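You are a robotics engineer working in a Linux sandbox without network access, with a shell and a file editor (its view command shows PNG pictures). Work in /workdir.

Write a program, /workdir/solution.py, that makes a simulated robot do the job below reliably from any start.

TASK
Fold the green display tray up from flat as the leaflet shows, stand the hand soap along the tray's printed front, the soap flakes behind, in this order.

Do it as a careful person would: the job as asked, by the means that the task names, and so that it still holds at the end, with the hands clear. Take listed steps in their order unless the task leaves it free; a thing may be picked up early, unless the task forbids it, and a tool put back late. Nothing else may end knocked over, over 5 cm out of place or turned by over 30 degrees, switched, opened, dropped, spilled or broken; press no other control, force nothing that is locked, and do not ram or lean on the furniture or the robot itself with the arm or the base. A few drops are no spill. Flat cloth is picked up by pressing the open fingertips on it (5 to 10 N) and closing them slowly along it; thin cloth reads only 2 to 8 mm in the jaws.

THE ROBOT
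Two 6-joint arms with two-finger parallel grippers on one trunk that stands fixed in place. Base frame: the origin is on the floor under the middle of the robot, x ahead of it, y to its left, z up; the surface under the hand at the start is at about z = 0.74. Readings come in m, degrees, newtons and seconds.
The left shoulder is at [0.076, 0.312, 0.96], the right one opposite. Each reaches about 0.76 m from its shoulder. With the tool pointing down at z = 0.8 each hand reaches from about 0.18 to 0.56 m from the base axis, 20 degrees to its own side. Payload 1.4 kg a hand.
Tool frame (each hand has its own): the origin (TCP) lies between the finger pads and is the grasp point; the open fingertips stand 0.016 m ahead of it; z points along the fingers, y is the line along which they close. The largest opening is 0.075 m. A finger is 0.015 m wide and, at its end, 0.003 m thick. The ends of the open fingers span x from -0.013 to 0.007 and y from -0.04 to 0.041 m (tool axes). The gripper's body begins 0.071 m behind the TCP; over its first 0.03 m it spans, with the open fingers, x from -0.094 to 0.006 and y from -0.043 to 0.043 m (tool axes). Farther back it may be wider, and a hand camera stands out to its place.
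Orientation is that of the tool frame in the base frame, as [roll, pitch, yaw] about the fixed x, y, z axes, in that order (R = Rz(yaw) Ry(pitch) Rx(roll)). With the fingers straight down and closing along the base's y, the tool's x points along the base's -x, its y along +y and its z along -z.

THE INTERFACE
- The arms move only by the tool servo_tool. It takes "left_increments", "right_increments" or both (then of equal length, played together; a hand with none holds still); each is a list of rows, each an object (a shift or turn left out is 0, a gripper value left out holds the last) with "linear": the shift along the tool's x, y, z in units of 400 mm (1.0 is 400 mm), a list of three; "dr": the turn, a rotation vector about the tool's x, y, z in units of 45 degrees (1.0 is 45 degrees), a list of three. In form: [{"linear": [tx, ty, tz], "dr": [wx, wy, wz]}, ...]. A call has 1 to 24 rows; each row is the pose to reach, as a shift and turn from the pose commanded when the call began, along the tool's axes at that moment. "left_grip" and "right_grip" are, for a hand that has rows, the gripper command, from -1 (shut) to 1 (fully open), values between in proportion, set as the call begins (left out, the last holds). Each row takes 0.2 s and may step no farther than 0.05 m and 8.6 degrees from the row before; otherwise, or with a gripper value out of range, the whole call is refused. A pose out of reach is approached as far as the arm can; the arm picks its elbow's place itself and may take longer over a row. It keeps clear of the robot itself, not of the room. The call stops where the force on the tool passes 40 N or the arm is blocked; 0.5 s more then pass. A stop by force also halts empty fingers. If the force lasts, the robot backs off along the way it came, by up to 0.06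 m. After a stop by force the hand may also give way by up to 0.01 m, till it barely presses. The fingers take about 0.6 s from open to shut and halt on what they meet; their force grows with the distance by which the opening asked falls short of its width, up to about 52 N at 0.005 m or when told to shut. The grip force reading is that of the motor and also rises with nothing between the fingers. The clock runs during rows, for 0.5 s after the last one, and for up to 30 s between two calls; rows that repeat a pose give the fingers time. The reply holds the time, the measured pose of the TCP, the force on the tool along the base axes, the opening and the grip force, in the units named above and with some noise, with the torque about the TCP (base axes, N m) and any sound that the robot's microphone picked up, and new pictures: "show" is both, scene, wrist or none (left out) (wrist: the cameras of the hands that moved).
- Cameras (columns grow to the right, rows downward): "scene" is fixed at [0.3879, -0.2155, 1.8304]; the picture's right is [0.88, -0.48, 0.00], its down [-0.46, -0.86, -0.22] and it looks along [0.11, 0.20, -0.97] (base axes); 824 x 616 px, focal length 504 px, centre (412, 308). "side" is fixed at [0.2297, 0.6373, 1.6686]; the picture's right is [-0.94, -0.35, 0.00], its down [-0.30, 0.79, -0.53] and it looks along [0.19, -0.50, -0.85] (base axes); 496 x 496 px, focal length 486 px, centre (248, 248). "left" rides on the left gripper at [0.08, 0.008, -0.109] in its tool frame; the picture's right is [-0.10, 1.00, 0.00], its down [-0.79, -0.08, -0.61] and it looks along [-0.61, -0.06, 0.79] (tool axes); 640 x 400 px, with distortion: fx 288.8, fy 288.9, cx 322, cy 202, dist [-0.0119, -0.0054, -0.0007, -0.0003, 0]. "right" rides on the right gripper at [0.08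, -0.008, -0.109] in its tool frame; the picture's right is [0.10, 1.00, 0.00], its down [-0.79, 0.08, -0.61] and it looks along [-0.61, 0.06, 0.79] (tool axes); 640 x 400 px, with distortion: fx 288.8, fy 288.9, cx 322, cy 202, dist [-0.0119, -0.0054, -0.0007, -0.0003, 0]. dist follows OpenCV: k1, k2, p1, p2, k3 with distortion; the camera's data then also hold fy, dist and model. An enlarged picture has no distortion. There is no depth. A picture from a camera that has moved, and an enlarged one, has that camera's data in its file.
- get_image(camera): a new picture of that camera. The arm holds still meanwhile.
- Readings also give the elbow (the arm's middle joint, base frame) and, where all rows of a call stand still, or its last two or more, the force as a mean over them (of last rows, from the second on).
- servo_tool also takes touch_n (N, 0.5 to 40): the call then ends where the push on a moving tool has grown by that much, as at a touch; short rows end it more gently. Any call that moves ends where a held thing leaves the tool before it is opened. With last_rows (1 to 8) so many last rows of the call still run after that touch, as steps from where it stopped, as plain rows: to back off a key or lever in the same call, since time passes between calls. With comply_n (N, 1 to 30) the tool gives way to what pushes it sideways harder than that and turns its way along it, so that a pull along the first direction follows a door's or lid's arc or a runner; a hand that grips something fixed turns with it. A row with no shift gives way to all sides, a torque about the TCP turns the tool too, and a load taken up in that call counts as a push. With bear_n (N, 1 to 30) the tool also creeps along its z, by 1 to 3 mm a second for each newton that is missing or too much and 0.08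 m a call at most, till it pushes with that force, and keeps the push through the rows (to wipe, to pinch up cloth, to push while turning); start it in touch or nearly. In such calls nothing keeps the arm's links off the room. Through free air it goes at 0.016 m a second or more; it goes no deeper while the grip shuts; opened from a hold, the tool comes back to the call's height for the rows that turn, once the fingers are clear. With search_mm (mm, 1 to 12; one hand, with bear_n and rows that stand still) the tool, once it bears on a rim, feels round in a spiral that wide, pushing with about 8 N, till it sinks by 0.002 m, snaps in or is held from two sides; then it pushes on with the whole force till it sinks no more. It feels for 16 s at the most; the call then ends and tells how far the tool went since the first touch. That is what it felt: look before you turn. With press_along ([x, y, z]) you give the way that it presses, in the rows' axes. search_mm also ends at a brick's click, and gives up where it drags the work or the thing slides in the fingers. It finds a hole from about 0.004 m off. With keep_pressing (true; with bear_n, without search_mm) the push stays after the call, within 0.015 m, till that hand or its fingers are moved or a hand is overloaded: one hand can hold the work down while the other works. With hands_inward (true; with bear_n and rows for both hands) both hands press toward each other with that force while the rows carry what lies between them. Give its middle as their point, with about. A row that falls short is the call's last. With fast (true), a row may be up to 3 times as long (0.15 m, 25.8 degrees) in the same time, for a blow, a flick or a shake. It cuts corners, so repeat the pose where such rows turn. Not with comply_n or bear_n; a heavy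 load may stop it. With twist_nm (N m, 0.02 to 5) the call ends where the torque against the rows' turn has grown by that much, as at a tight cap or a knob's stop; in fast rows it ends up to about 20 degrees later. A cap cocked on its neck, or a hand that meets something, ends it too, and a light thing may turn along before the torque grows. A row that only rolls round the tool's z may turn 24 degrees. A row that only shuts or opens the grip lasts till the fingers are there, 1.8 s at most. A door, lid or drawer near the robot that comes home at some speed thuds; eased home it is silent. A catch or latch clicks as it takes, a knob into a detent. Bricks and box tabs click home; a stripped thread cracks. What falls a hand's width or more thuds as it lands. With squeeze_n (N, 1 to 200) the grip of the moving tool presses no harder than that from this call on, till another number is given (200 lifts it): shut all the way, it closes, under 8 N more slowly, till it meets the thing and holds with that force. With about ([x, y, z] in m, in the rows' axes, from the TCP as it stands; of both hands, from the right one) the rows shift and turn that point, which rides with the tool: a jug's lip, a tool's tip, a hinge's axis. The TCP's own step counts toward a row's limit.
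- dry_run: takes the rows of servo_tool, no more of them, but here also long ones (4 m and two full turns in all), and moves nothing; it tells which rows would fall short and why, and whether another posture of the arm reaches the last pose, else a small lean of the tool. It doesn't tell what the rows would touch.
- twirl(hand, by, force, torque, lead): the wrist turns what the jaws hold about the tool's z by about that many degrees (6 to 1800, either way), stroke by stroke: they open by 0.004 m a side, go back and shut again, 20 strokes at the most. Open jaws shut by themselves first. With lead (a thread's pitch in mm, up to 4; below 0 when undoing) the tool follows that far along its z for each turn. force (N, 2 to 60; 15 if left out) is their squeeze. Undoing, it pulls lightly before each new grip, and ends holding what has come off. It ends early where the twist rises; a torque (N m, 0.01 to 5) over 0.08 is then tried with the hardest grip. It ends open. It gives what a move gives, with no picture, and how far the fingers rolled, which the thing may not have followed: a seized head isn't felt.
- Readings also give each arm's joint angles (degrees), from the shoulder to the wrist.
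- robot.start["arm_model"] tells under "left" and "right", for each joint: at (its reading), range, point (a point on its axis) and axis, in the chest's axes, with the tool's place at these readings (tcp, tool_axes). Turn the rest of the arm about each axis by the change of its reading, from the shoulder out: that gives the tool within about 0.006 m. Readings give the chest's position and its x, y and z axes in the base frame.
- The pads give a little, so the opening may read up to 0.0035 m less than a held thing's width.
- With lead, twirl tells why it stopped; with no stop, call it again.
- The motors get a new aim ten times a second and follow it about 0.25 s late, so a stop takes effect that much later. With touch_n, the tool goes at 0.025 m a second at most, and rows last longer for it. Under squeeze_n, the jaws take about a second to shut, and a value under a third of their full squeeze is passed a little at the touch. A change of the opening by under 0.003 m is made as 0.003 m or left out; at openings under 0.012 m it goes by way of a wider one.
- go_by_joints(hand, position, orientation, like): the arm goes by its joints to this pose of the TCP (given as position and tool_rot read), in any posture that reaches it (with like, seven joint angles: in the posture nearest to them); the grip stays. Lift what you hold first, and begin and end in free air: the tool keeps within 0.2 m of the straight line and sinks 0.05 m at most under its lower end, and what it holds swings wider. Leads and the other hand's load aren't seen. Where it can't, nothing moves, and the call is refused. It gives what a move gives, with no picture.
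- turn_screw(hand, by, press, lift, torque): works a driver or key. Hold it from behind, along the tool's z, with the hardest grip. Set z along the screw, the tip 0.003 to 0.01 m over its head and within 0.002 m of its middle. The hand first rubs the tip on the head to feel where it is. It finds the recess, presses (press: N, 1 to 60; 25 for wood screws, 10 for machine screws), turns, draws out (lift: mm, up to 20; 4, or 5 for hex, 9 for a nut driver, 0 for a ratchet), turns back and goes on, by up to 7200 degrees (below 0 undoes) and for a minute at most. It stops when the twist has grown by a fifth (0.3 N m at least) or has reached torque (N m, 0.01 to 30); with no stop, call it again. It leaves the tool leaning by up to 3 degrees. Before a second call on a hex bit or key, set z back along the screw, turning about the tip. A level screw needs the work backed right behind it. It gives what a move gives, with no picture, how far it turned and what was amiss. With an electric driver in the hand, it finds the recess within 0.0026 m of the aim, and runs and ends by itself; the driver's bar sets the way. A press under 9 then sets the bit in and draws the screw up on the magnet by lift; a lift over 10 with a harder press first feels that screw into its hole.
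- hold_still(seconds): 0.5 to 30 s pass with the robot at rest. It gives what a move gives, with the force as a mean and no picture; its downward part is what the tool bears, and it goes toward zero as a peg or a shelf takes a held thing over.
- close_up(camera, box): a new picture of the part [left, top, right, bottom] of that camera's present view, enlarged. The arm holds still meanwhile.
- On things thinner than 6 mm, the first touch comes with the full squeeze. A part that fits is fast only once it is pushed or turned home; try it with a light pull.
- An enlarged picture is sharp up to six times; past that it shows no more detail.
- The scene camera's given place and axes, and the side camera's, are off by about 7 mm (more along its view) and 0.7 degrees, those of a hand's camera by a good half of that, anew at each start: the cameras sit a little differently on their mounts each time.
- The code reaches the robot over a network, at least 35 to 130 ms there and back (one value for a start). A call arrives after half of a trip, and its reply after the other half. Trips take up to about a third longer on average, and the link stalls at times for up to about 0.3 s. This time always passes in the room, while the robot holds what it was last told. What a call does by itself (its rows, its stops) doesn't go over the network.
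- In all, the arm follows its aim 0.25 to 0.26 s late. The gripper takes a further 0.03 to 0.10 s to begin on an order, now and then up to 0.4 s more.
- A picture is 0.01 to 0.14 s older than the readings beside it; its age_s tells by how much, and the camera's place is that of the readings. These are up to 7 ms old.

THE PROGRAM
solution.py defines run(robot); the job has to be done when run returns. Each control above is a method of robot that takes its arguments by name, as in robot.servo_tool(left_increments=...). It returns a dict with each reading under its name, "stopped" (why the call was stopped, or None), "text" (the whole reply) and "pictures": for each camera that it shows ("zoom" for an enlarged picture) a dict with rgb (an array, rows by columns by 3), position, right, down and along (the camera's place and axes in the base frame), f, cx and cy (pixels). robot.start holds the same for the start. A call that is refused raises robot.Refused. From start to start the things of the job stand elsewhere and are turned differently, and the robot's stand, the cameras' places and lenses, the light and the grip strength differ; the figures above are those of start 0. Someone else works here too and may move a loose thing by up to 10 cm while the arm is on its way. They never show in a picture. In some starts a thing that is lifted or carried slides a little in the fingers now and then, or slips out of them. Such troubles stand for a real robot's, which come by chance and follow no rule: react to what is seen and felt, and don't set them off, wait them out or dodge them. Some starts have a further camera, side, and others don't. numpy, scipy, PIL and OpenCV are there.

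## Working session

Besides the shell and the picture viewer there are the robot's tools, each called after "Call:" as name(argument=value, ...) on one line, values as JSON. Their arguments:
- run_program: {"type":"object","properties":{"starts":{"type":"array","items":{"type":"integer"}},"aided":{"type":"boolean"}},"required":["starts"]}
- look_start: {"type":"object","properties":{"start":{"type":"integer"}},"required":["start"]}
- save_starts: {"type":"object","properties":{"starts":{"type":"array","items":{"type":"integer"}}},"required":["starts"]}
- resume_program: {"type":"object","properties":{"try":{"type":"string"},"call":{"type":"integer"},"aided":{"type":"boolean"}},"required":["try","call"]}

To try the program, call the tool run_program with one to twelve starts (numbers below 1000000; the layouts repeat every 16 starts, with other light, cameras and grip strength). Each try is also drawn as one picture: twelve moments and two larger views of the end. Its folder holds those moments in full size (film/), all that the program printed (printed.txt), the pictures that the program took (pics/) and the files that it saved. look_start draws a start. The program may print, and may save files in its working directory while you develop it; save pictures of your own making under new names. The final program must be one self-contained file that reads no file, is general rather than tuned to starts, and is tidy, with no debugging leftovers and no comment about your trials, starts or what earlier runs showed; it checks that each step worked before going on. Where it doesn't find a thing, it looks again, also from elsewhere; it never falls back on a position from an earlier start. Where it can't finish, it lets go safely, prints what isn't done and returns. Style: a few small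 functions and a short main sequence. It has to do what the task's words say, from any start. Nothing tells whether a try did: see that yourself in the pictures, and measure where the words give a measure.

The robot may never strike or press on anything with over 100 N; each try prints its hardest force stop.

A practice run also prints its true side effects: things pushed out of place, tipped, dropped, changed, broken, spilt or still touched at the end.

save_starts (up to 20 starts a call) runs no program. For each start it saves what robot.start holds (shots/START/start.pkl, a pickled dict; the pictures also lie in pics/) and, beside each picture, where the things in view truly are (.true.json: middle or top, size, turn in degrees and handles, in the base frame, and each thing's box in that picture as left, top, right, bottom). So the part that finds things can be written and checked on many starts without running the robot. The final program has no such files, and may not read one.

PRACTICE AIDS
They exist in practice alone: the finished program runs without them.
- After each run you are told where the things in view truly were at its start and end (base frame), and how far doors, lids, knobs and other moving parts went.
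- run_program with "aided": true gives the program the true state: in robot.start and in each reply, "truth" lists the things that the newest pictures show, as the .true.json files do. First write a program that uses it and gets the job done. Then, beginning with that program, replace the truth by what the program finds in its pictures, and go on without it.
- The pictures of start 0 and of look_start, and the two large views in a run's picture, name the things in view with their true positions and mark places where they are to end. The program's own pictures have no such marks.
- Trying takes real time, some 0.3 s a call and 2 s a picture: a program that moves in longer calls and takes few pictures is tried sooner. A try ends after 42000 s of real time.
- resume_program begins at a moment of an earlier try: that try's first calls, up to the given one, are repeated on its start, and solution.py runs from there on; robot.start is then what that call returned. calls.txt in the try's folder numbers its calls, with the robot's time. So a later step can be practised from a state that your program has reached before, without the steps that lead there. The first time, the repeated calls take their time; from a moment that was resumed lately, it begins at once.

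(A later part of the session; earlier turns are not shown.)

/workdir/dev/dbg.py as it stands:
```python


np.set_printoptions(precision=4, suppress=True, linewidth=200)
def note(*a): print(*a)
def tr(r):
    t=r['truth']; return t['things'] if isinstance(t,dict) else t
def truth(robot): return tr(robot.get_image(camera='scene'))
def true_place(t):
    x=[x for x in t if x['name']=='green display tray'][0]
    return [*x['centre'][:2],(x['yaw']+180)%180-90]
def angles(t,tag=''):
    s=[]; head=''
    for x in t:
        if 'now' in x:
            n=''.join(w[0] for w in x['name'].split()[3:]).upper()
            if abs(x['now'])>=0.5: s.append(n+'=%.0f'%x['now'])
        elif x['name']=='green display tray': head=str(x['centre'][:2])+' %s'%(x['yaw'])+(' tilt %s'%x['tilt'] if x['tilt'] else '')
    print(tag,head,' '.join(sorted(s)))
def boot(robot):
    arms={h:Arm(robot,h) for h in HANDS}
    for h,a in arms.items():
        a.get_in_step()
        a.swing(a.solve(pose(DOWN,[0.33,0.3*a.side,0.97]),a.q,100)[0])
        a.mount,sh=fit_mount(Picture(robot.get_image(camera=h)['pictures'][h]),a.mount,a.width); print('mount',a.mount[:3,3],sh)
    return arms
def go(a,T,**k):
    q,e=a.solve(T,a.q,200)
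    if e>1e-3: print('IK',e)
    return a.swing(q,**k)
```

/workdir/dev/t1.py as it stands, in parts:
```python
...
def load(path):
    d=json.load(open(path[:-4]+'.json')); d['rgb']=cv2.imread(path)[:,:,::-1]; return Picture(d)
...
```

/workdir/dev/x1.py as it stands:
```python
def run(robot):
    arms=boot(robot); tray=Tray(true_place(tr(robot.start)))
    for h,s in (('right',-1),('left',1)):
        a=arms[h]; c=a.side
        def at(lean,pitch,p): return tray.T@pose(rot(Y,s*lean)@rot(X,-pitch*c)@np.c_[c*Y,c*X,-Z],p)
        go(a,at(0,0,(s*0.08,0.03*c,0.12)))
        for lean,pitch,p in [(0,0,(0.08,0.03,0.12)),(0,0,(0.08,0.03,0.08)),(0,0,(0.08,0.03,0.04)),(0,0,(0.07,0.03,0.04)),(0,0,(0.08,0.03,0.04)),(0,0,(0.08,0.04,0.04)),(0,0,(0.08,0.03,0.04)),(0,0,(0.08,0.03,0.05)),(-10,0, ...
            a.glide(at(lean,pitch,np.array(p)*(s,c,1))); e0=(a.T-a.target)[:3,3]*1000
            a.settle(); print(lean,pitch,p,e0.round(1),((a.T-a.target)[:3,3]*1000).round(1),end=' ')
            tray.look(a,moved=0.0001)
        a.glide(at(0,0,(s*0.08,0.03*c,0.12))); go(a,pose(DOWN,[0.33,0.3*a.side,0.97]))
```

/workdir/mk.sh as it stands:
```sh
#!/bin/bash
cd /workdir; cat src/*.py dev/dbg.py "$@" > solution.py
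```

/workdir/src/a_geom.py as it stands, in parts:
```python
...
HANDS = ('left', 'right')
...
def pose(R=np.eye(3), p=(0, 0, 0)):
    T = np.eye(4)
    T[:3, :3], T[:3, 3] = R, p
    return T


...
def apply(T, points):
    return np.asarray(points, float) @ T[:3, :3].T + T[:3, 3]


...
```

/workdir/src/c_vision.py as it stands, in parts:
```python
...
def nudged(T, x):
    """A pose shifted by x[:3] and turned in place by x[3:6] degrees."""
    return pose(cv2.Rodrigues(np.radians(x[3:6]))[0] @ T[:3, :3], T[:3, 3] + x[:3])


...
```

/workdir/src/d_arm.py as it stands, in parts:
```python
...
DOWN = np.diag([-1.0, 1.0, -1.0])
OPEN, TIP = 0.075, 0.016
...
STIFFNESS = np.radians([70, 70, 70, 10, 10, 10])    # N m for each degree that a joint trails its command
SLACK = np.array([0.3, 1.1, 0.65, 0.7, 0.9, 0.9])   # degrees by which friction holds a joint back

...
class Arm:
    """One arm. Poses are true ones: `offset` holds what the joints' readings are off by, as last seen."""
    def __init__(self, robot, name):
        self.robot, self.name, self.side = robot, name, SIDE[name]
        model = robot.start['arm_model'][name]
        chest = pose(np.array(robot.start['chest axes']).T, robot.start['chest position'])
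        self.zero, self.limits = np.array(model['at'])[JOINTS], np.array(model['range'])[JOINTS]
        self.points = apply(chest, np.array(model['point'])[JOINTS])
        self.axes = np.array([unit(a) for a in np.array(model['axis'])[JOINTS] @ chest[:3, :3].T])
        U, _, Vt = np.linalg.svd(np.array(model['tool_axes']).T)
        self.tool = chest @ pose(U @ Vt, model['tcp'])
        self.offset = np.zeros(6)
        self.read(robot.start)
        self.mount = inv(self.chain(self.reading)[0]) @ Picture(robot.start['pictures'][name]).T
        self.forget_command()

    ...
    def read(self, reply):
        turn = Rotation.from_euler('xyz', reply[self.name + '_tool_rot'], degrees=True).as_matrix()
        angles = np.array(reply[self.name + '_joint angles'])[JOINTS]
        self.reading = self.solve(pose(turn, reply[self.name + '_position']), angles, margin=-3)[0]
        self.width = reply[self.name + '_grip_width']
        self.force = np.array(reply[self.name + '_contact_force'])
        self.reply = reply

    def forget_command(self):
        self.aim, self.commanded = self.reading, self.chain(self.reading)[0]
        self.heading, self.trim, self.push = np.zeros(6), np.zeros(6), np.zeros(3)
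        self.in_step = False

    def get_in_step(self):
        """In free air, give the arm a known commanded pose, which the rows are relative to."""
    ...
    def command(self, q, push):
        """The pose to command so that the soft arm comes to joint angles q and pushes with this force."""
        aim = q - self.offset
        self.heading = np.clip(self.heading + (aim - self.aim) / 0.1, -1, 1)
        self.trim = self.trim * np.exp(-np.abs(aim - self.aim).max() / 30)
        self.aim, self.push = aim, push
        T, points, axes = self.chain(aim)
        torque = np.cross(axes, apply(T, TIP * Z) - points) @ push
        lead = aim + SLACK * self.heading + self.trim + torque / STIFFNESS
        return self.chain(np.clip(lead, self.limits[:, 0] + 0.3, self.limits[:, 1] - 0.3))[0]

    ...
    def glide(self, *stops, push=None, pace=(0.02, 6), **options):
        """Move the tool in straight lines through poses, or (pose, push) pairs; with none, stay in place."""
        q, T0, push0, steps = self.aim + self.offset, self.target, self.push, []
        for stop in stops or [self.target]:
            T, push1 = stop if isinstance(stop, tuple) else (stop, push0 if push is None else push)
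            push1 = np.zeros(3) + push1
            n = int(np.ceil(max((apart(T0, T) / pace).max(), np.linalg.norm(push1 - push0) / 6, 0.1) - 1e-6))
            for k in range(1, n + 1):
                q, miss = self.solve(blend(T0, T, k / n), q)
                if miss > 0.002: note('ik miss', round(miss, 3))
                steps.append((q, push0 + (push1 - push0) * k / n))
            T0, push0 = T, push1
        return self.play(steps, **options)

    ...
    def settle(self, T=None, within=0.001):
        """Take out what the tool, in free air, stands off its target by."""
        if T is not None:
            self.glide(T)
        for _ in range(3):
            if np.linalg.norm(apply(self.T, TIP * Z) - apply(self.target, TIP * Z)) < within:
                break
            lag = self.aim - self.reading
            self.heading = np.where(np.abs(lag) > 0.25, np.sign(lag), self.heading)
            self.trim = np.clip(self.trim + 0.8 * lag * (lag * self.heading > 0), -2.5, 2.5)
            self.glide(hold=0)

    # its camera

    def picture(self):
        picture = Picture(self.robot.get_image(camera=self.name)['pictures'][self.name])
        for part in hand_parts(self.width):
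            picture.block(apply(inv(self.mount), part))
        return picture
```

View /workdir/v/top16.png

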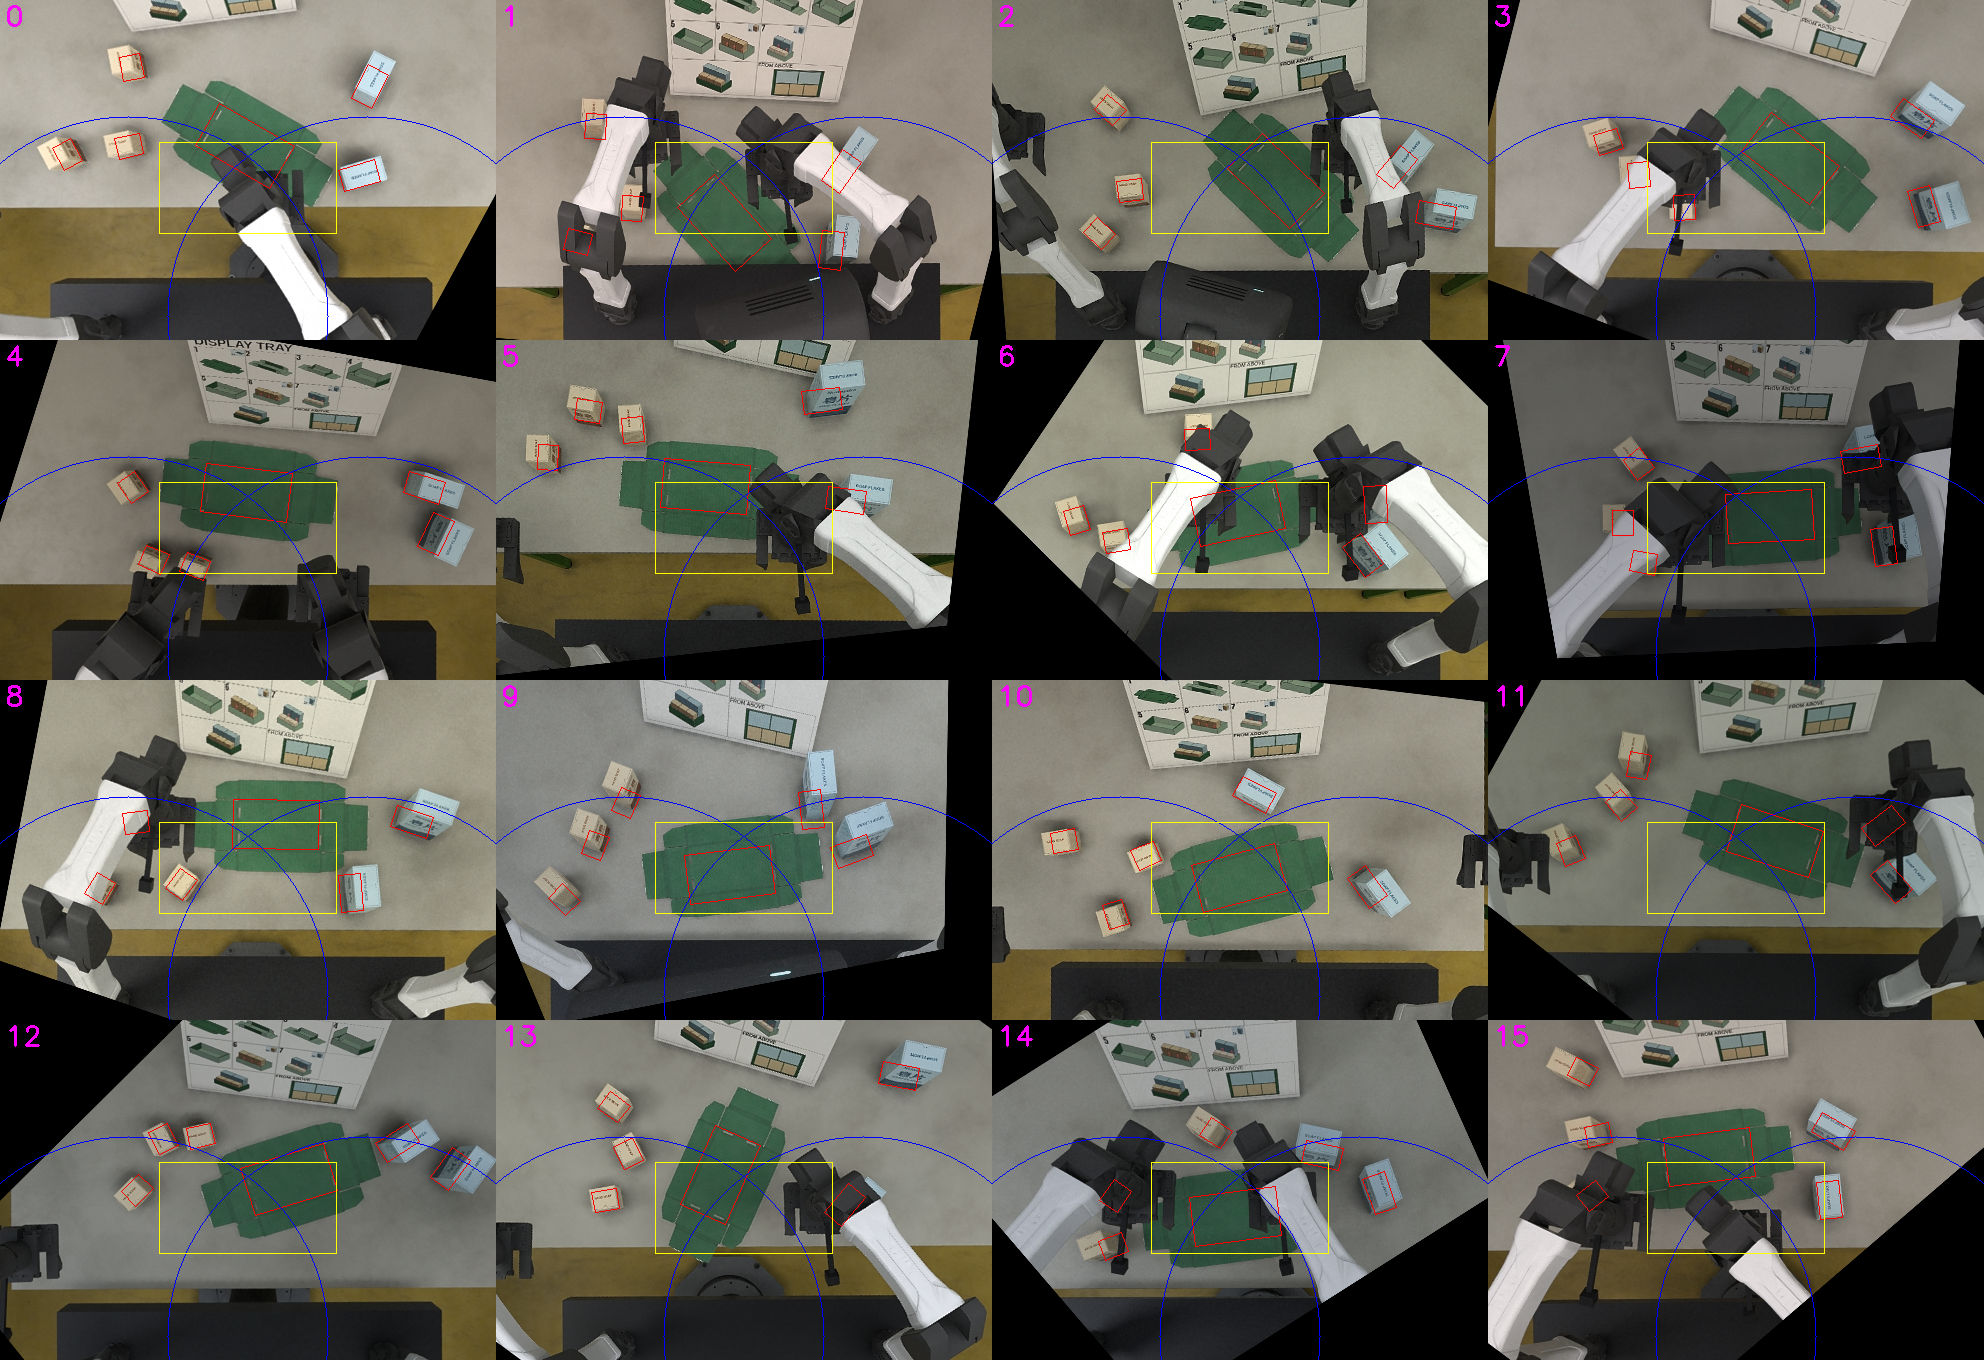

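```bash
cd /workdir && cat dev/e6.py; cat runs/026_start9/printed.txt; ls runs | tail -30; ls v
```

```text
S={'left':1,'right':-1}
L=0.052
cosd=lambda t:np.cos(np.radians(t)); sind=lambda t:np.sin(np.radians(t))
def grip(h,w): return {h+'_grip':float(np.clip(2*w/0.075-1,-1,1))}
def part(t,name):
    return ([x['now'] for x in t if x['name'].endswith(name)]+[None])[0]
def stroke(b,h,H,Rh,i,top,th0,wend=0.02,N=21,sq=14,L=0.052):
    """H: frame at the hinge, x outward, z up from the card's top."""
    a=b.arm[h]; sg=np.sign(Rh[0,1])
    def at(phi,w,z=0):
        R=rot(Y,-phi)@Rh
        return H@pose(R,np.array([-i,0,z])-R@[0,-sg*w/2,0.016])
    def show(tag):
        T=inv(H)@a.T; p=app(T,[0,sg*a.width/2,0.016]); q=app(T,[0,-sg*a.width/2,0.016])
        print(' ',tag,'out %.0f,%.0f in %.0f,%.0f phi %.1f w %.1f g %.1f'%(p[0]*1000,p[2]*1000,q[0]*1000,q[2]*1000,np.degrees(np.arcsin(T[0,2])),a.width*1000,b.last[h+'_gripper_force']),end=' ')
        angles(truth(b))
    glide(b,h,[(at(-2,0.075,0.012),0)],show='wrist',**grip(h,0.075))
    glide(b,h,[(at(-2,0.075),0),(at(-2,0.075),-N*Z)],step=0.004)
    w=L*cosd(th0)+i
    glide(b,h,[(at(-2,w),-N*Z)],hold=5,squeeze_n=sq,**grip(h,wend)); show('sq')
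    for phi in (top/3,top*2/3,top):
        glide(b,h,[(at(phi,a.width-0.002),-N*Z)],astep=2.5); show('%.0f'%phi)
    glide(b,h,[(at(top,a.width),-N*Z)],hold=2); show('end')
    glide(b,h,[(at(top,a.width),-8*Z)])
    glide(b,h,[(at(top/2,0.075),-8*Z)],astep=4,squeeze_n=200,**grip(h,0.075))
    glide(b,h,[(at(-2,0.075),-3*Z),(at(-2,0.075,0.012),0)],show='wrist')
    return at
def run(robot):
    b=Bot(robot)
    for h in HANDS: b.sync(h,pose(DOWN,[0.3,0.3*S[h],0.97]))
    def wall(h,s,u,name,top,pitch):
        c=S[h]; th=0
        for k in range(6):
            F=tray_frame(truth(b))
            H=F@pose(np.c_[s*X,s*Y,Z],[s*0.0615,u,0.003])
            Rh=H[:3,:3].T@F[:3,:3]@rot(X,-pitch*c)@np.c_[c*Y,c*X,-Z]
            if k==0: b.go(h,H@pose(Rh,[0.02,0,0.11]),**grip(h,0.075))
            i=min(0.045,0.075-L*cosd(th)-0.007)
            print('stroke',k,'i',round(i,3))
            at=stroke(b,h,H,Rh,i,20 if k==0 else top,th)
            th=part(truth(b),name) or th+15
            if th>70: break
        glide(b,h,[(at(-2,0.075,0.1),0)],show='both')
        b.go(h,pose(DOWN,[0.3,0.3*S[h],0.97]))
        angles(truth(b))
    wall('right',-1,-0.03,'front wall',30,12)
    wall('left',1,0.03,'back wall',32,3)
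mount [ 0.0852  0.0127 -0.1173] 1.0
mount [ 0.0748 -0.0086 -0.1069] 1.0
0 0 (0.08, 0.03, 0.12) [-3.   0.9 -1.5] [-0.7  0.1 -0.2] look r dq [-0.   0.4  0.1 -0.1  2.6  0.3] tray [363.  35.] 7.0 [] [] 0.92
0 0 (0.08, 0.03, 0.08) [-0.8 -1.  -1.5] [-1.3  1.1 -1.1] look r dq [0.  0.6 0.1 0.  2.8 0.4] tray [363.  35.] 7.0 [] [] 0.94
0 0 (0.08, 0.03, 0.04) [-1.8  1.   0.4] [-1.4 -0.2  0.7] look r dq [0.1 0.5 0.1 0.1 2.9 0.4] tray [363.  35.] 7.0 [] [] 1.00
0 0 (0.07, 0.03, 0.04) [0.2 0.5 2.8] [ 1.2  1.3 -0. ] look r dq [0.1 0.5 0.1 0.5 2.9 0.3] tray [363.  35.] 7.0 [] [] 0.96
0 0 (0.08, 0.03, 0.04) [-1.6  0.2 -4.3] [-1.   1.2  0.4] look r dq [0.1 0.6 0.1 0.1 3.2 0.4] tray [363.  35.] 7.0 [] [] 1.00
0 0 (0.08, 0.04, 0.04) [-0.5  1.  -0.8] [-1.5 -0.2  1.1] look r dq [ 0.3  0.6 -0.2  0.   2.7  0.3] tray [363.  35.] 7.0 [] [] 0.97
0 0 (0.08, 0.03, 0.04) [-1.  -0.4  1.3] [-0.6  3.1 -0.4] look r dq [ 0.2  0.7 -0.1  0.1  3.2  0.5] tray [363.  35.] 7.0 [] [] 1.00
0 0 (0.08, 0.03, 0.05) [-2.   0.3 -3.6] [0.6 0.3 0.4] look r dq [ 0.2  0.9 -0.1 -0.2  2.8  0.6] tray [363.  35.] 7.0 [] [] 0.84
-10 0 (0.08, 0.03, 0.05) [ 1.7 -0.1  1.3] [ 0.3 -0.8 -0.5] look r dq [ 0.3  0.7 -0.3 -0.2  2.4  0.7] tray [363.  35.] 7.0 [] [] 0.94
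-25 0 (0.06, 0.03, 0.06) [ 0.8 -0.  -0.2] [ 0.8 -0.  -0.2] look r dq [ 0.3  0.6 -0.4 -0.1  2.7  0.9] tray [363.  35.] 7.0 [] [] 0.92
0 0 (0.08, 0.03, 0.05) [-1.7 -1.3 -2.8] [-0.5  1.8  3.1] look r dq [ 0.3  0.8 -0.3  0.   3.1  0.7] tray [363.  35.] 7.0 [] [] 0.91
0 12 (0.08, 0.03, 0.05) [0.3 0.6 0.2] [0.3 0.6 0.2] look r dq [ 0.4  0.9 -0.3  0.4  2.8  0.5] tray [363.  35.] 7.0 [] [] 0.98
0 -10 (0.08, 0.03, 0.05) [-0.6 -0.1  0.9] [ 0.1 -0.3 -1.7] look r dq [ 0.3  0.9 -0.3  0.1  3.3  0.6] tray [363.  35.] 7.0 [] [] 0.95
0 0 (0.08, 0.03, 0.12) [-3.4 -6.  -0.8] [ 1.3 -0.7 -0.3] look l dq [-0.7 -0.1  0.6 -0.3 -1.2  0.5] tray [363.  35.] 7.0 [] [] 0.96
0 0 (0.08, 0.03, 0.08) [ 0.5  2.7 -3.5] [-1.1  0.8 -1. ] look l dq [-1.  -0.1  1.1 -0.7 -1.9  0.2] tray [363.  35.] 7.0 [] [] 0.91
0 0 (0.08, 0.03, 0.04) [ 0.2 -0.8  2.3] [-0.7 -0.1 -2.8] look l dq [-1.  -0.2  1.1 -0.6 -1.8  0.4] tray [363.  35.] 7.0 [] [] 0.97
0 0 (0.07, 0.03, 0.04) [-1.6  1.9 -8.5] [-0.9  1.2  0.3] look l dq [-1.1 -0.2  1.3 -0.8 -1.8  0.2] tray [363.  35.] 7.0 [] [] 0.96
0 0 (0.08, 0.03, 0.04) [ 2.4 -0.2  5.8] [-0.1  1.1 -0. ] look l dq [-0.8 -0.3  1.3 -1.  -2.   0.1] tray [363.  35.] 7.0 [] [] 0.97
0 0 (0.08, 0.04, 0.04) [-3.1  3.8 -6.2] [1.  0.4 0.5] look l dq [-0.7 -0.3  1.4 -0.9 -1.9  0.1] tray [363.  35.] 7.0 [] [] 0.96
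0 0 (0.08, 0.03, 0.04) [ 0.9 -0.   7. ] [ 2.2 -1.1  0.5] look l dq [-1.  -0.4  1.4 -0.8 -1.7  0.2] tray [363.  35.] 7.0 [] [] 0.98
0 0 (0.08, 0.03, 0.05) [-2.2  2.  -6.6] [-0.1  0.6  1.2] look l dq [-1.  -0.4  1.5 -1.1 -1.8  0.3] tray [363.  35.] 7.0 [] [] 0.94
-10 0 (0.08, 0.03, 0.05) [-1.1  1.3 -0.7] [-0.4  0.2  0.6] look l dq [-1.  -0.4  1.6 -1.  -1.9  0.2] tray [363.  35.] 7.0 [] [] 0.98
-25 0 (0.06, 0.03, 0.06) [-3.  -0.2 -1.2] [-0.4 -0.6  1.5] look l dq [-0.9 -0.4  1.6 -1.3 -1.9 -0.1] tray [363.  35.] 7.0 [] [] 0.98
0 0 (0.08, 0.03, 0.05) [1.7 1.2 3. ] [ 0.7  0.3 -1.5] look l dq [-1.  -0.5  1.5 -1.  -1.9  0.4] tray [363.  35.] 7.0 [] [] 0.98
0 12 (0.08, 0.03, 0.05) [-3.5  2.  -6.6] [ 1.6 -1.3  1.8] look l dq [-0.8 -0.6  1.8 -1.1 -1.8  0.2] tray [363.  35.] 7.0 [] [] 0.96
0 -10 (0.08, 0.03, 0.05) [-0.1 -1.9  3. ] [-1.6  0.  -1.2] look l dq [-0.9 -0.6  1.8 -1.5 -1.8  0.3] tray [363.  35.] 7.0 [] [] 0.98
002_start8
003_start9
004_start9
005_start9
006_start4
007_start4
008_start4
009_start4
010_start4
011_start4
012_start11
013_start4
014_start4
015_start4
016_start4
017_start4
018_start4
019_start4
020_start9
021_start9
022_start9
023_start9
024_start9
025_start9
026_start9
a.png
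b.png
top16.png
```

```bash
cd /workdir && cat > dev/x2.py <<'EOF'
def run(robot):
    import pickle
    SLACK[:]=0
    arms={h:Arm(robot,h) for h in HANDS}
    rng=np.random.default_rng(1); log={h:[] for h in HANDS}
    for h,a in arms.items():
        a.get_in_step()
        go(a,pose(DOWN,[0.33,0.3*a.side,0.97]))
    for h,a in arms.items():
        for base in ([0.33,0.2,0.97],[0.42,0.1,0.95]):
            p=np.array(base)*(1,a.side,1); x=np.zeros(6)
            for k in range(36):
                sc=[0.003,0.01,0.03][k%3]
                x=np.clip(x*(1-sc*15)+np.r_[rng.normal(0,sc,3),rng.normal(0,sc*300,3)],-np.r_[.05,.05,.03,20,20,20],np.r_[.05,.05,.05,20,20,20])
                a.glide(nudged(pose(DOWN,p),x),hold=k%2)
                log[h].append(np.r_[a.aim,a.reading,a.force])
        go(a,pose(DOWN,[0.33,0.3*a.side,0.97]))
    pickle.dump(log,open('log.pkl','wb'))
EOF
./mk.sh dev/x2.py
```

```text
(no output)
```

Call:
run_program(starts=[9,4,20])

```text
start 9: the program ran to its end; ended at 175 s after 150 calls; force stops 0; side effects: none; picture: runs/027_start9/film.png
truly, at the start (base frame, m): green display tray middle [0.363, 0.035, 0.741], turned -83.0 degrees; hand soap box middle [0.301, 0.449, 0.78], turned 45.0 degrees; hand soap box middle [0.436, 0.372, 0.78], turned 161.0 degrees; hand soap box middle [0.543, 0.295, 0.78], turned -22.0 degrees; soap flakes box middle [0.421, -0.271, 0.802], turned 110.0 degrees; soap flakes box middle [0.526, -0.168, 0.802], turned -174.0 degrees; green display tray right inner wall middle [0.386, -0.158, 0.741], turned to 0.0 degrees (shut 90.0, open 0.0); green display tray left inner wall middle [0.341, 0.227, 0.741], turned to 0.0 degrees (shut 90.0, open 0.0); green display tray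 right wall top middle [0.383, -0.129, 0.741], turned to 0.0 degrees (shut 90.0, open 0.0); green display tray right front ear middle [0.293, -0.107, 0.741], turned to 0.0 degrees (shut 90.0, open 0.0); green display tray left wall top middle [0.344, 0.198, 0.741], turned to 0.0 degrees (shut 90.0, open 0.0); green display tray right outer wall middle [0.379, -0.1, 0.741], turned to 0.0 degrees (shut 90.0, open 0.0); green display tray left outer wall middle [0.348, 0.169, 0.741], turned to 0.0 degrees (shut 90.0, open 0.0)
truly, at the end (base frame, m): green display tray middle [0.363, 0.035, 0.741], turned -83.0 degrees; hand soap box middle [0.301, 0.449, 0.78], turned 45.0 degrees; hand soap box middle [0.436, 0.372, 0.78], turned 161.0 degrees; hand soap box middle [0.543, 0.295, 0.78], turned -22.0 degrees; soap flakes box middle [0.421, -0.271, 0.802], turned 110.0 degrees; soap flakes box middle [0.526, -0.168, 0.802], turned -174.0 degrees; green display tray left inner wall middle [0.341, 0.227, 0.741], turned to 0.0 degrees (shut 90.0, open 0.0); green display tray left wall top middle [0.344, 0.198, 0.741], turned to 0.0 degrees (shut 90.0, open 0.0); green display tray left outer wall middle [0.348, 0.169, 0.741], turned to 0.0 degrees (shut 90.0, open 0.0); green display tray right inner wall middle [0.386, -0.158, 0.741], turned to 0.0 degrees (shut 90.0, open 0.0); green display tray left front ear middle [0.262, 0.156, 0.741], turned to 0.0 degrees (shut 90.0, open 0.0); green display tray left back ear middle [0.434, 0.176, 0.741], turned to 0.0 degrees (shut 90.0, open 0.0); green display tray right wall top middle [0.383, -0.129, 0.741], turned to 0.0 degrees (shut 90.0, open 0.0); green display tray right front ear middle [0.293, -0.107, 0.741],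 turned to 0.0 degrees (shut 90.0, open 0.0); green display tray right outer wall middle [0.379, -0.1, 0.741], turned to 0.0 degrees (shut 90.0, open 0.0); green display tray right back ear middle [0.465, -0.087, 0.741], turned to 0.0 degrees (shut 90.0, open 0.0)
truly, parts that move: green display tray right inner wall turns from 90 (shut) to 0 (open) degrees: 0 at the start, 0 to 0 on the way, 0 at the end; green display tray left inner wall turns from 90 (shut) to 0 (open) degrees: 0 at the start, 0 to 0 on the way, 0 at the end; green display tray right wall top turns from 90 (shut) to 0 (open) degrees: 0 at the start, 0 to 0 on the way, 0 at the end; green display tray right front ear turns from 90 (shut) to 0 (open) degrees: 0 at the start, 0 to 0 on the way, 0 at the end; green display tray left wall top turns from 90 (shut) to 0 (open) degrees: 0 at the start, 0 to 0 on the way, 0 at the end; green display tray right outer wall turns from 90 (shut) to 0 (open) degrees: 0 at the start, 0 to 0 on the way, 0 at the end; green display tray left outer wall turns from 90 (shut) to 0 (open) degrees: 0 at the start, 0 to 0 on the way, 0 at the end; green display tray left back ear turns from 90 (shut) to 0 (open) degrees: 0 at the start, 0 to 0 on the way, 0 at the end
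ik miss 0.013
ik miss 0.051
ik miss 0.012
ik miss 0.025
ik miss 0.037
ik miss 0.009
ik miss 0.018
ik miss 0.006
ik miss 0.031
ik miss 0.091
ik miss 0.016
ik miss 0.031
ik miss 0.046
ik miss 0.06
ik miss 0.003
ik miss 0.007
ik miss 0.011
ik miss 0.037
ik miss 0.013
ik miss 0.025
ik miss 0.024
ik miss 0.055
ik miss 0.004
ik miss 0.007
ik miss 0.005
ik miss 0.076
ik miss 0.037
ik miss 0.116
ik miss 0.089
ik miss 0.12
ik miss 0.13
ik miss 0.003
ik miss 0.012
ik miss 0.048
ik miss 0.091
ik miss 0.02
ik miss 0.039
ik miss 0.059
ik miss 0.078
ik miss 0.025
ik miss 0.05
ik miss 0.076
ik miss 0.005
ik miss 0.011
ik miss 0.004
ik miss 0.024
ik miss 0.015
ik miss 0.004
ik miss 0.025
ik miss 0.022
ik miss 0.006
ik miss 0.028
ik miss 0.09
ik miss 0.109
ik miss 0.103

start 4: the program ran to its end; ended at 172 s after 150 calls; force stops 0; side effects: none; picture: runs/027_start4/film.png
truly, at the start (base frame, m): green display tray middle [0.468, 0.003, 0.741], turned -97.0 degrees; hand soap box middle [0.301, 0.236, 0.78], turned 67.0 degrees; hand soap box middle [0.482, 0.288, 0.78], turned 35.0 degrees; hand soap box middle [0.284, 0.132, 0.78], turned 69.0 degrees; soap flakes box middle [0.365, -0.47, 0.802], turned -25.0 degrees; soap flakes box middle [0.481, -0.441, 0.802], turned -108.0 degrees; green display tray right front ear middle [0.365, -0.117, 0.741], turned to 0.0 degrees (shut 90.0, open 0.0); green display tray left front ear middle [0.399, 0.145, 0.741], turned to 0.0 degrees (shut 90.0, open 0.0); green display tray front wall middle [0.38, 0.014, 0.741], turned to 0.0 degrees (shut 90.0, open 0.0); green display tray right inner wall middle [0.443, -0.19, 0.741], turned to 0.0 degrees (shut 90.0, open 0.0); green display tray right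 wall top middle [0.446, -0.161, 0.741], turned to 0.0 degrees (shut 90.0, open 0.0); green display tray right outer wall middle [0.45, -0.131, 0.741], turned to 0.0 degrees (shut 90.0, open 0.0); green display tray left outer wall middle [0.485, 0.137, 0.741], turned to 0.0 degrees (shut 90.0, open 0.0); green display tray left wall top middle [0.489, 0.166, 0.741], turned to 0.0 degrees (shut 90.0, open 0.0); green display tray left inner wall middle [0.493, 0.195, 0.741], turned to 0.0 degrees (shut 90.0, open 0.0); green display tray right back ear middle [0.537, -0.139, 0.741], turned to 0.0 degrees (shut 90.0, open 0.0)
truly, at the end (base frame, m): green display tray middle [0.468, 0.003, 0.741], turned -97.0 degrees; hand soap box middle [0.301, 0.236, 0.78], turned 67.0 degrees; hand soap box middle [0.482, 0.288, 0.78], turned 35.0 degrees; hand soap box middle [0.284, 0.132, 0.78], turned 69.0 degrees; soap flakes box middle [0.365, -0.47, 0.802], turned -25.0 degrees; soap flakes box middle [0.481, -0.441, 0.802], turned -108.0 degrees; green display tray right inner wall middle [0.443, -0.19, 0.741], turned to 0.0 degrees (shut 90.0, open 0.0); green display tray left front ear middle [0.399, 0.145, 0.741], turned to 0.0 degrees (shut 90.0, open 0.0); green display tray right wall top middle [0.446, -0.161, 0.741], turned to 0.0 degrees (shut 90.0, open 0.0); green display tray right front ear middle [0.365, -0.117, 0.741], turned to 0.0 degrees (shut 90.0, open 0.0); green display tray left inner wall middle [0.493, 0.195, 0.741], turned to 0.0 degrees (shut 90.0, open 0.0); green display tray right outer wall middle [0.45, -0.131, 0.741], turned to 0.0 degrees (shut 90.0, open 0.0); green display tray left wall top middle [0.489, 0.166, 0.741], turned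 to 0.0 degrees (shut 90.0, open 0.0); green display tray left outer wall middle [0.485, 0.137, 0.741], turned to 0.0 degrees (shut 90.0, open 0.0); green display tray right back ear middle [0.537, -0.139, 0.741], turned to 0.0 degrees (shut 90.0, open 0.0); green display tray front wall middle [0.38, 0.014, 0.741], turned to 0.0 degrees (shut 90.0, open 0.0)
truly, parts that move: green display tray right front ear turns from 90 (shut) to 0 (open) degrees: 0 at the start, 0 to 0 on the way, 0 at the end; green display tray left front ear turns from 90 (shut) to 0 (open) degrees: 0 at the start, 0 to 0 on the way, 0 at the end; green display tray front wall turns from 90 (shut) to 0 (open) degrees: 0 at the start, 0 to 0 on the way, 0 at the end; green display tray right inner wall turns from 90 (shut) to 0 (open) degrees: 0 at the start, 0 to 0 on the way, 0 at the end; green display tray right wall top turns from 90 (shut) to 0 (open) degrees: 0 at the start, 0 to 0 on the way, 0 at the end; green display tray right outer wall turns from 90 (shut) to 0 (open) degrees: 0 at the start, 0 to 0 on the way, 0 at the end; green display tray left outer wall turns from 90 (shut) to 0 (open) degrees: 0 at the start, 0 to 0 on the way, 0 at the end; green display tray left wall top turns from 90 (shut) to 0 (open) degrees: 0 at the start, 0 to 0 on the way, 0 at the end
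ik miss 0.013
ik miss 0.051
ik miss 0.012
ik miss 0.025
ik miss 0.037
ik miss 0.009
ik miss 0.018
ik miss 0.006
ik miss 0.031
ik miss 0.092
ik miss 0.016
ik miss 0.032
ik miss 0.047
ik miss 0.061
ik miss 0.003
ik miss 0.007
ik miss 0.012
ik miss 0.037
ik miss 0.013
ik miss 0.026
ik miss 0.025
ik miss 0.056
ik miss 0.004
ik miss 0.008
ik miss 0.005
ik miss 0.078
ik miss 0.038
ik miss 0.12
ik miss 0.089
ik miss 0.12
ik miss 0.13
ik miss 0.003
ik miss 0.013
ik miss 0.049
ik miss 0.092
ik miss 0.02
ik miss 0.04
ik miss 0.059
ik miss 0.079
ik miss 0.025
ik miss 0.051
ik miss 0.077
ik miss 0.006
ik miss 0.012
ik miss 0.004
ik miss 0.025
ik miss 0.015
ik miss 0.004
ik miss 0.025
ik miss 0.022
ik miss 0.007
ik miss 0.029
ik miss 0.091
ik miss 0.124
ik miss 0.119

start 20: the program ran to its end; ended at 171 s after 150 calls; force stops 0; side effects: none; picture: runs/027_start20/film.png
truly, at the start (base frame, m): green display tray middle [0.468, 0.003, 0.741], turned -97.0 degrees; hand soap box middle [0.301, 0.236, 0.78], turned 67.0 degrees; hand soap box middle [0.482, 0.288, 0.78], turned 35.0 degrees; hand soap box middle [0.284, 0.132, 0.78], turned 69.0 degrees; soap flakes box middle [0.365, -0.47, 0.802], turned -25.0 degrees; soap flakes box middle [0.481, -0.441, 0.802], turned -108.0 degrees; green display tray left front ear middle [0.399, 0.145, 0.741], turned to 0.0 degrees (shut 90.0, open 0.0); green display tray left inner wall middle [0.493, 0.195, 0.741], turned to 0.0 degrees (shut 90.0, open 0.0); green display tray left wall top middle [0.489, 0.166, 0.741], turned to 0.0 degrees (shut 90.0, open 0.0); green display tray right inner wall middle [0.443, -0.19, 0.741], turned to 0.0 degrees (shut 90.0, open 0.0); green display tray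 left outer wall middle [0.485, 0.137, 0.741], turned to 0.0 degrees (shut 90.0, open 0.0)
truly, at the end (base frame, m): green display tray middle [0.468, 0.003, 0.741], turned -97.0 degrees; hand soap box middle [0.301, 0.236, 0.78], turned 67.0 degrees; hand soap box middle [0.482, 0.288, 0.78], turned 35.0 degrees; hand soap box middle [0.284, 0.132, 0.78], turned 69.0 degrees; soap flakes box middle [0.365, -0.47, 0.802], turned -25.0 degrees; soap flakes box middle [0.481, -0.441, 0.802], turned -108.0 degrees; green display tray right inner wall middle [0.443, -0.19, 0.741], turned to 0.0 degrees (shut 90.0, open 0.0); green display tray left front ear middle [0.399, 0.145, 0.741], turned to 0.0 degrees (shut 90.0, open 0.0); green display tray right wall top middle [0.446, -0.161, 0.741], turned to 0.0 degrees (shut 90.0, open 0.0); green display tray right front ear middle [0.365, -0.117, 0.741], turned to 0.0 degrees (shut 90.0, open 0.0); green display tray left inner wall middle [0.493, 0.195, 0.741], turned to 0.0 degrees (shut 90.0, open 0.0); green display tray right outer wall middle [0.45, -0.131, 0.741], turned to 0.0 degrees (shut 90.0, open 0.0); green display tray left wall top middle [0.489, 0.166, 0.741], turned to 0.0 degrees (shut 90.0, open 0.0); green display tray left outer wall middle [0.485, 0.137, 0.741], turned to 0.0 degrees (shut 90.0, open 0.0); green display tray right back ear middle [0.537, -0.139, 0.741], turned to 0.0 degrees (shut 90.0, open 0.0); green display tray front wall middle [0.38, 0.014, 0.741], turned to 0.0 degrees (shut 90.0, open 0.0)
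truly, parts that move: green display tray left front ear turns from 90 (shut) to 0 (open) degrees: 0 at the start, 0 to 0 on the way, 0 at the end; green display tray left inner wall turns from 90 (shut) to 0 (open) degrees: 0 at the start, 0 to 0 on the way, 0 at the end; green display tray left wall top turns from 90 (shut) to 0 (open) degrees: 0 at the start, 0 to 0 on the way, 0 at the end; green display tray right inner wall turns from 90 (shut) to 0 (open) degrees: 0 at the start, 0 to 0 on the way, 0 at the end; green display tray left outer wall turns from 90 (shut) to 0 (open) degrees: 0 at the start, 0 to 0 on the way, 0 at the end; green display tray front wall turns from 90 (shut) to 0 (open) degrees: 0 at the start, 0 to 0 on the way, 0 at the end; green display tray left back ear turns from 90 (shut) to 0 (open) degrees: 0 at the start, 0 to 0 on the way, 0 at the end; green display tray back wall turns from 90 (shut) to 0 (open) degrees: 0 at the start, 0 to 0 on the way, 0 at the end
ik miss 0.013
ik miss 0.051
ik miss 0.013
ik miss 0.025
ik miss 0.037
ik miss 0.009
ik miss 0.018
ik miss 0.006
ik miss 0.032
ik miss 0.092
ik miss 0.016
ik miss 0.032
ik miss 0.047
ik miss 0.061
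ik miss 0.003
ik miss 0.007
ik miss 0.012
ik miss 0.038
ik miss 0.013
ik miss 0.026
ik miss 0.025
ik miss 0.057
ik miss 0.004
ik miss 0.008
ik miss 0.006
ik miss 0.079
ik miss 0.038
ik miss 0.112
ik miss 0.089
ik miss 0.12
ik miss 0.13
ik miss 0.003
ik miss 0.012
ik miss 0.048
ik miss 0.092
ik miss 0.02
ik miss 0.039
ik miss 0.059
ik miss 0.078
ik miss 0.025
ik miss 0.05
ik miss 0.076
ik miss 0.006
ik miss 0.011
ik miss 0.004
ik miss 0.025
ik miss 0.015
ik miss 0.004
ik miss 0.025
ik miss 0.022
ik miss 0.007
ik miss 0.029
ik miss 0.09
ik miss 0.102
ik miss 0.112
```

```bash
cd /workdir && cat > dev/an4.py <<'EOF'
import pickle,numpy as np
import matplotlib; matplotlib.use('Agg')
import matplotlib.pyplot as plt
f,ax=plt.subplots(6,6,figsize=(18,13))
r=0
for s in (9,4,20):
    log=pickle.load(open(f'runs/027_start{s}/log.pkl','rb'))
    for h in log:
        L=np.array(log[h]); aim,rd=L[:,:6],L[:,6:12]
        lag=aim-rd; pre=aim[1:]-rd[:-1]
        for j in range(6):
            ax[r,j].scatter(np.clip(pre[:,j],-6,6),lag[1:,j],c=np.arange(len(pre)),s=10); ax[r,j].set_ylim(-2.5,2.5); ax[r,j].grid(); ax[r,j].set_title(f'{s} {h} j{j}',fontsize=8)
        r+=1
plt.tight_layout(); plt.savefig('v/a.png',dpi=80)
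EOF
python3 dev/an4.py
```

```text
Traceback (most recent call last):
  File "/workdir/dev/an4.py", line 2, in <module>
    import matplotlib; matplotlib.use('Agg')
    ^^^^^^^^^^^^^^^^^
ModuleNotFoundError: No module named 'matplotlib'
```

```bash
cd /workdir && cat > dev/an4.py <<'EOF'
import pickle,numpy as np,cv2
rows=[]
for s in (9,4,20):
    log=pickle.load(open(f'runs/027_start{s}/log.pkl','rb'))
    for h in log:
        L=np.array(log[h]); aim,rd=L[:,:6],L[:,6:12]
        lag=aim-rd; pre=aim[1:]-rd[:-1]; row=[]
        for j in range(6):
            im=np.full((160,240,3),255,'u1')
            for y in (-2,-1,0,1,2): cv2.line(im,(0,80-y*36),(240,80-y*36),(200,200,200) if y else (0,0,0))
            cv2.line(im,(120,0),(120,160),(0,0,0)); cv2.line(im,(0,0),(0,160),(0,0,255))
            for k,(x,y) in enumerate(zip(np.clip(pre[:,j],-5.5,5.5),lag[1:,j])):
                cv2.circle(im,(int(120+x*20),int(80-y*36)),2,(255,0,0) if k<36 else (0,0,255),-1)
            cv2.putText(im,f'{s} {h} j{j}',(3,12),0,.4,(0,0,0)); row.append(im)
        rows.append(np.hstack(row))
cv2.imwrite('v/a.png',np.vstack(rows))
EOF
python3 dev/an4.py
```

```text
(no output)
```

View /workdir/v/a.png

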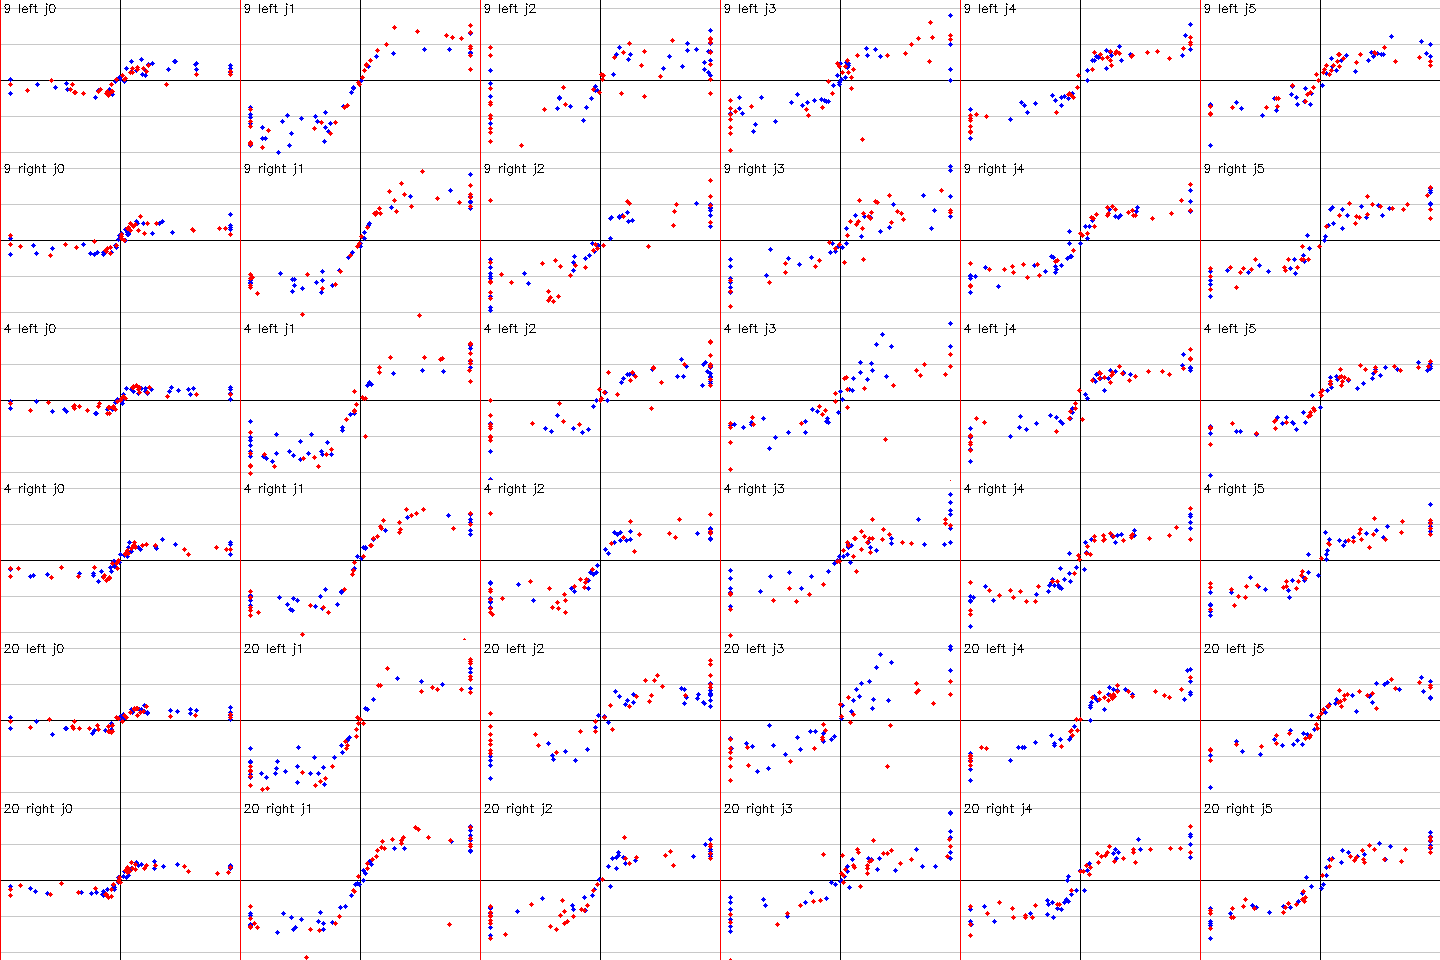

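```bash
cd /workdir && python3 - <<'EOF'
import re
s=open('src/d_arm.py').read()
s=s.replace("SLACK = np.array([0.3, 1.1, 0.65, 0.7, 0.9, 0.9])   # degrees","SLACK = np.array([0.3, 1.15, 0.75, 0.7, 0.8, 0.8])  # degrees")
s=s.replace("        self.offset = np.zeros(6)\n","        self.offset, self.slack = np.zeros(6), np.array([SLACK, SLACK])\n")
s=s.replace("self.heading, self.trim, self.push = np.zeros(6), np.zeros(6), np.zeros(3)","self.heading, self.push = np.zeros(6), np.zeros(3)")
s=s.replace("        self.trim = self.trim * np.exp(-np.abs(aim - self.aim).max() / 30)\n","")
s=s.replace("lead = aim + SLACK * self.heading + self.trim + torque / STIFFNESS","lead = aim + np.where(self.heading > 0, *self.slack) * self.heading + torque / STIFFNESS")
old=s[s.index("        for _ in range(3):\n            if np.linalg.norm(apply(self.T"):s.index("    # its camera")]
new='''        for _ in range(3):
            lag = self.aim - self.reading
            self.slack += 0.6 * np.clip(lag, -0.6, 0.6) * np.array([1, -1])[:, None] * [self.heading > 0.9, self.heading < -0.9]
            self.slack = np.clip(self.slack, 0.3 * SLACK, 1.8 * SLACK)
            if np.linalg.norm(apply(self.T, TIP * Z) - apply(self.target, TIP * Z)) < within:
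                break
            self.heading = np.where(np.abs(lag) > 0.2 * SLACK, np.sign(lag), self.heading)
            self.glide(hold=0)

'''
s=s.replace(old,new)
s=s.replace("if miss > 0.002: note('ik miss', round(miss, 3))","if miss > 0.002 and k == n: note('ik miss', round(miss, 3))")
open('src/d_arm.py','w').write(s)
EOF
sed -i 's/            tray.look(a,moved=0.0001)/            print()/' dev/x1.py; ./mk.sh dev/x1.py
```

```text
(no output)
```

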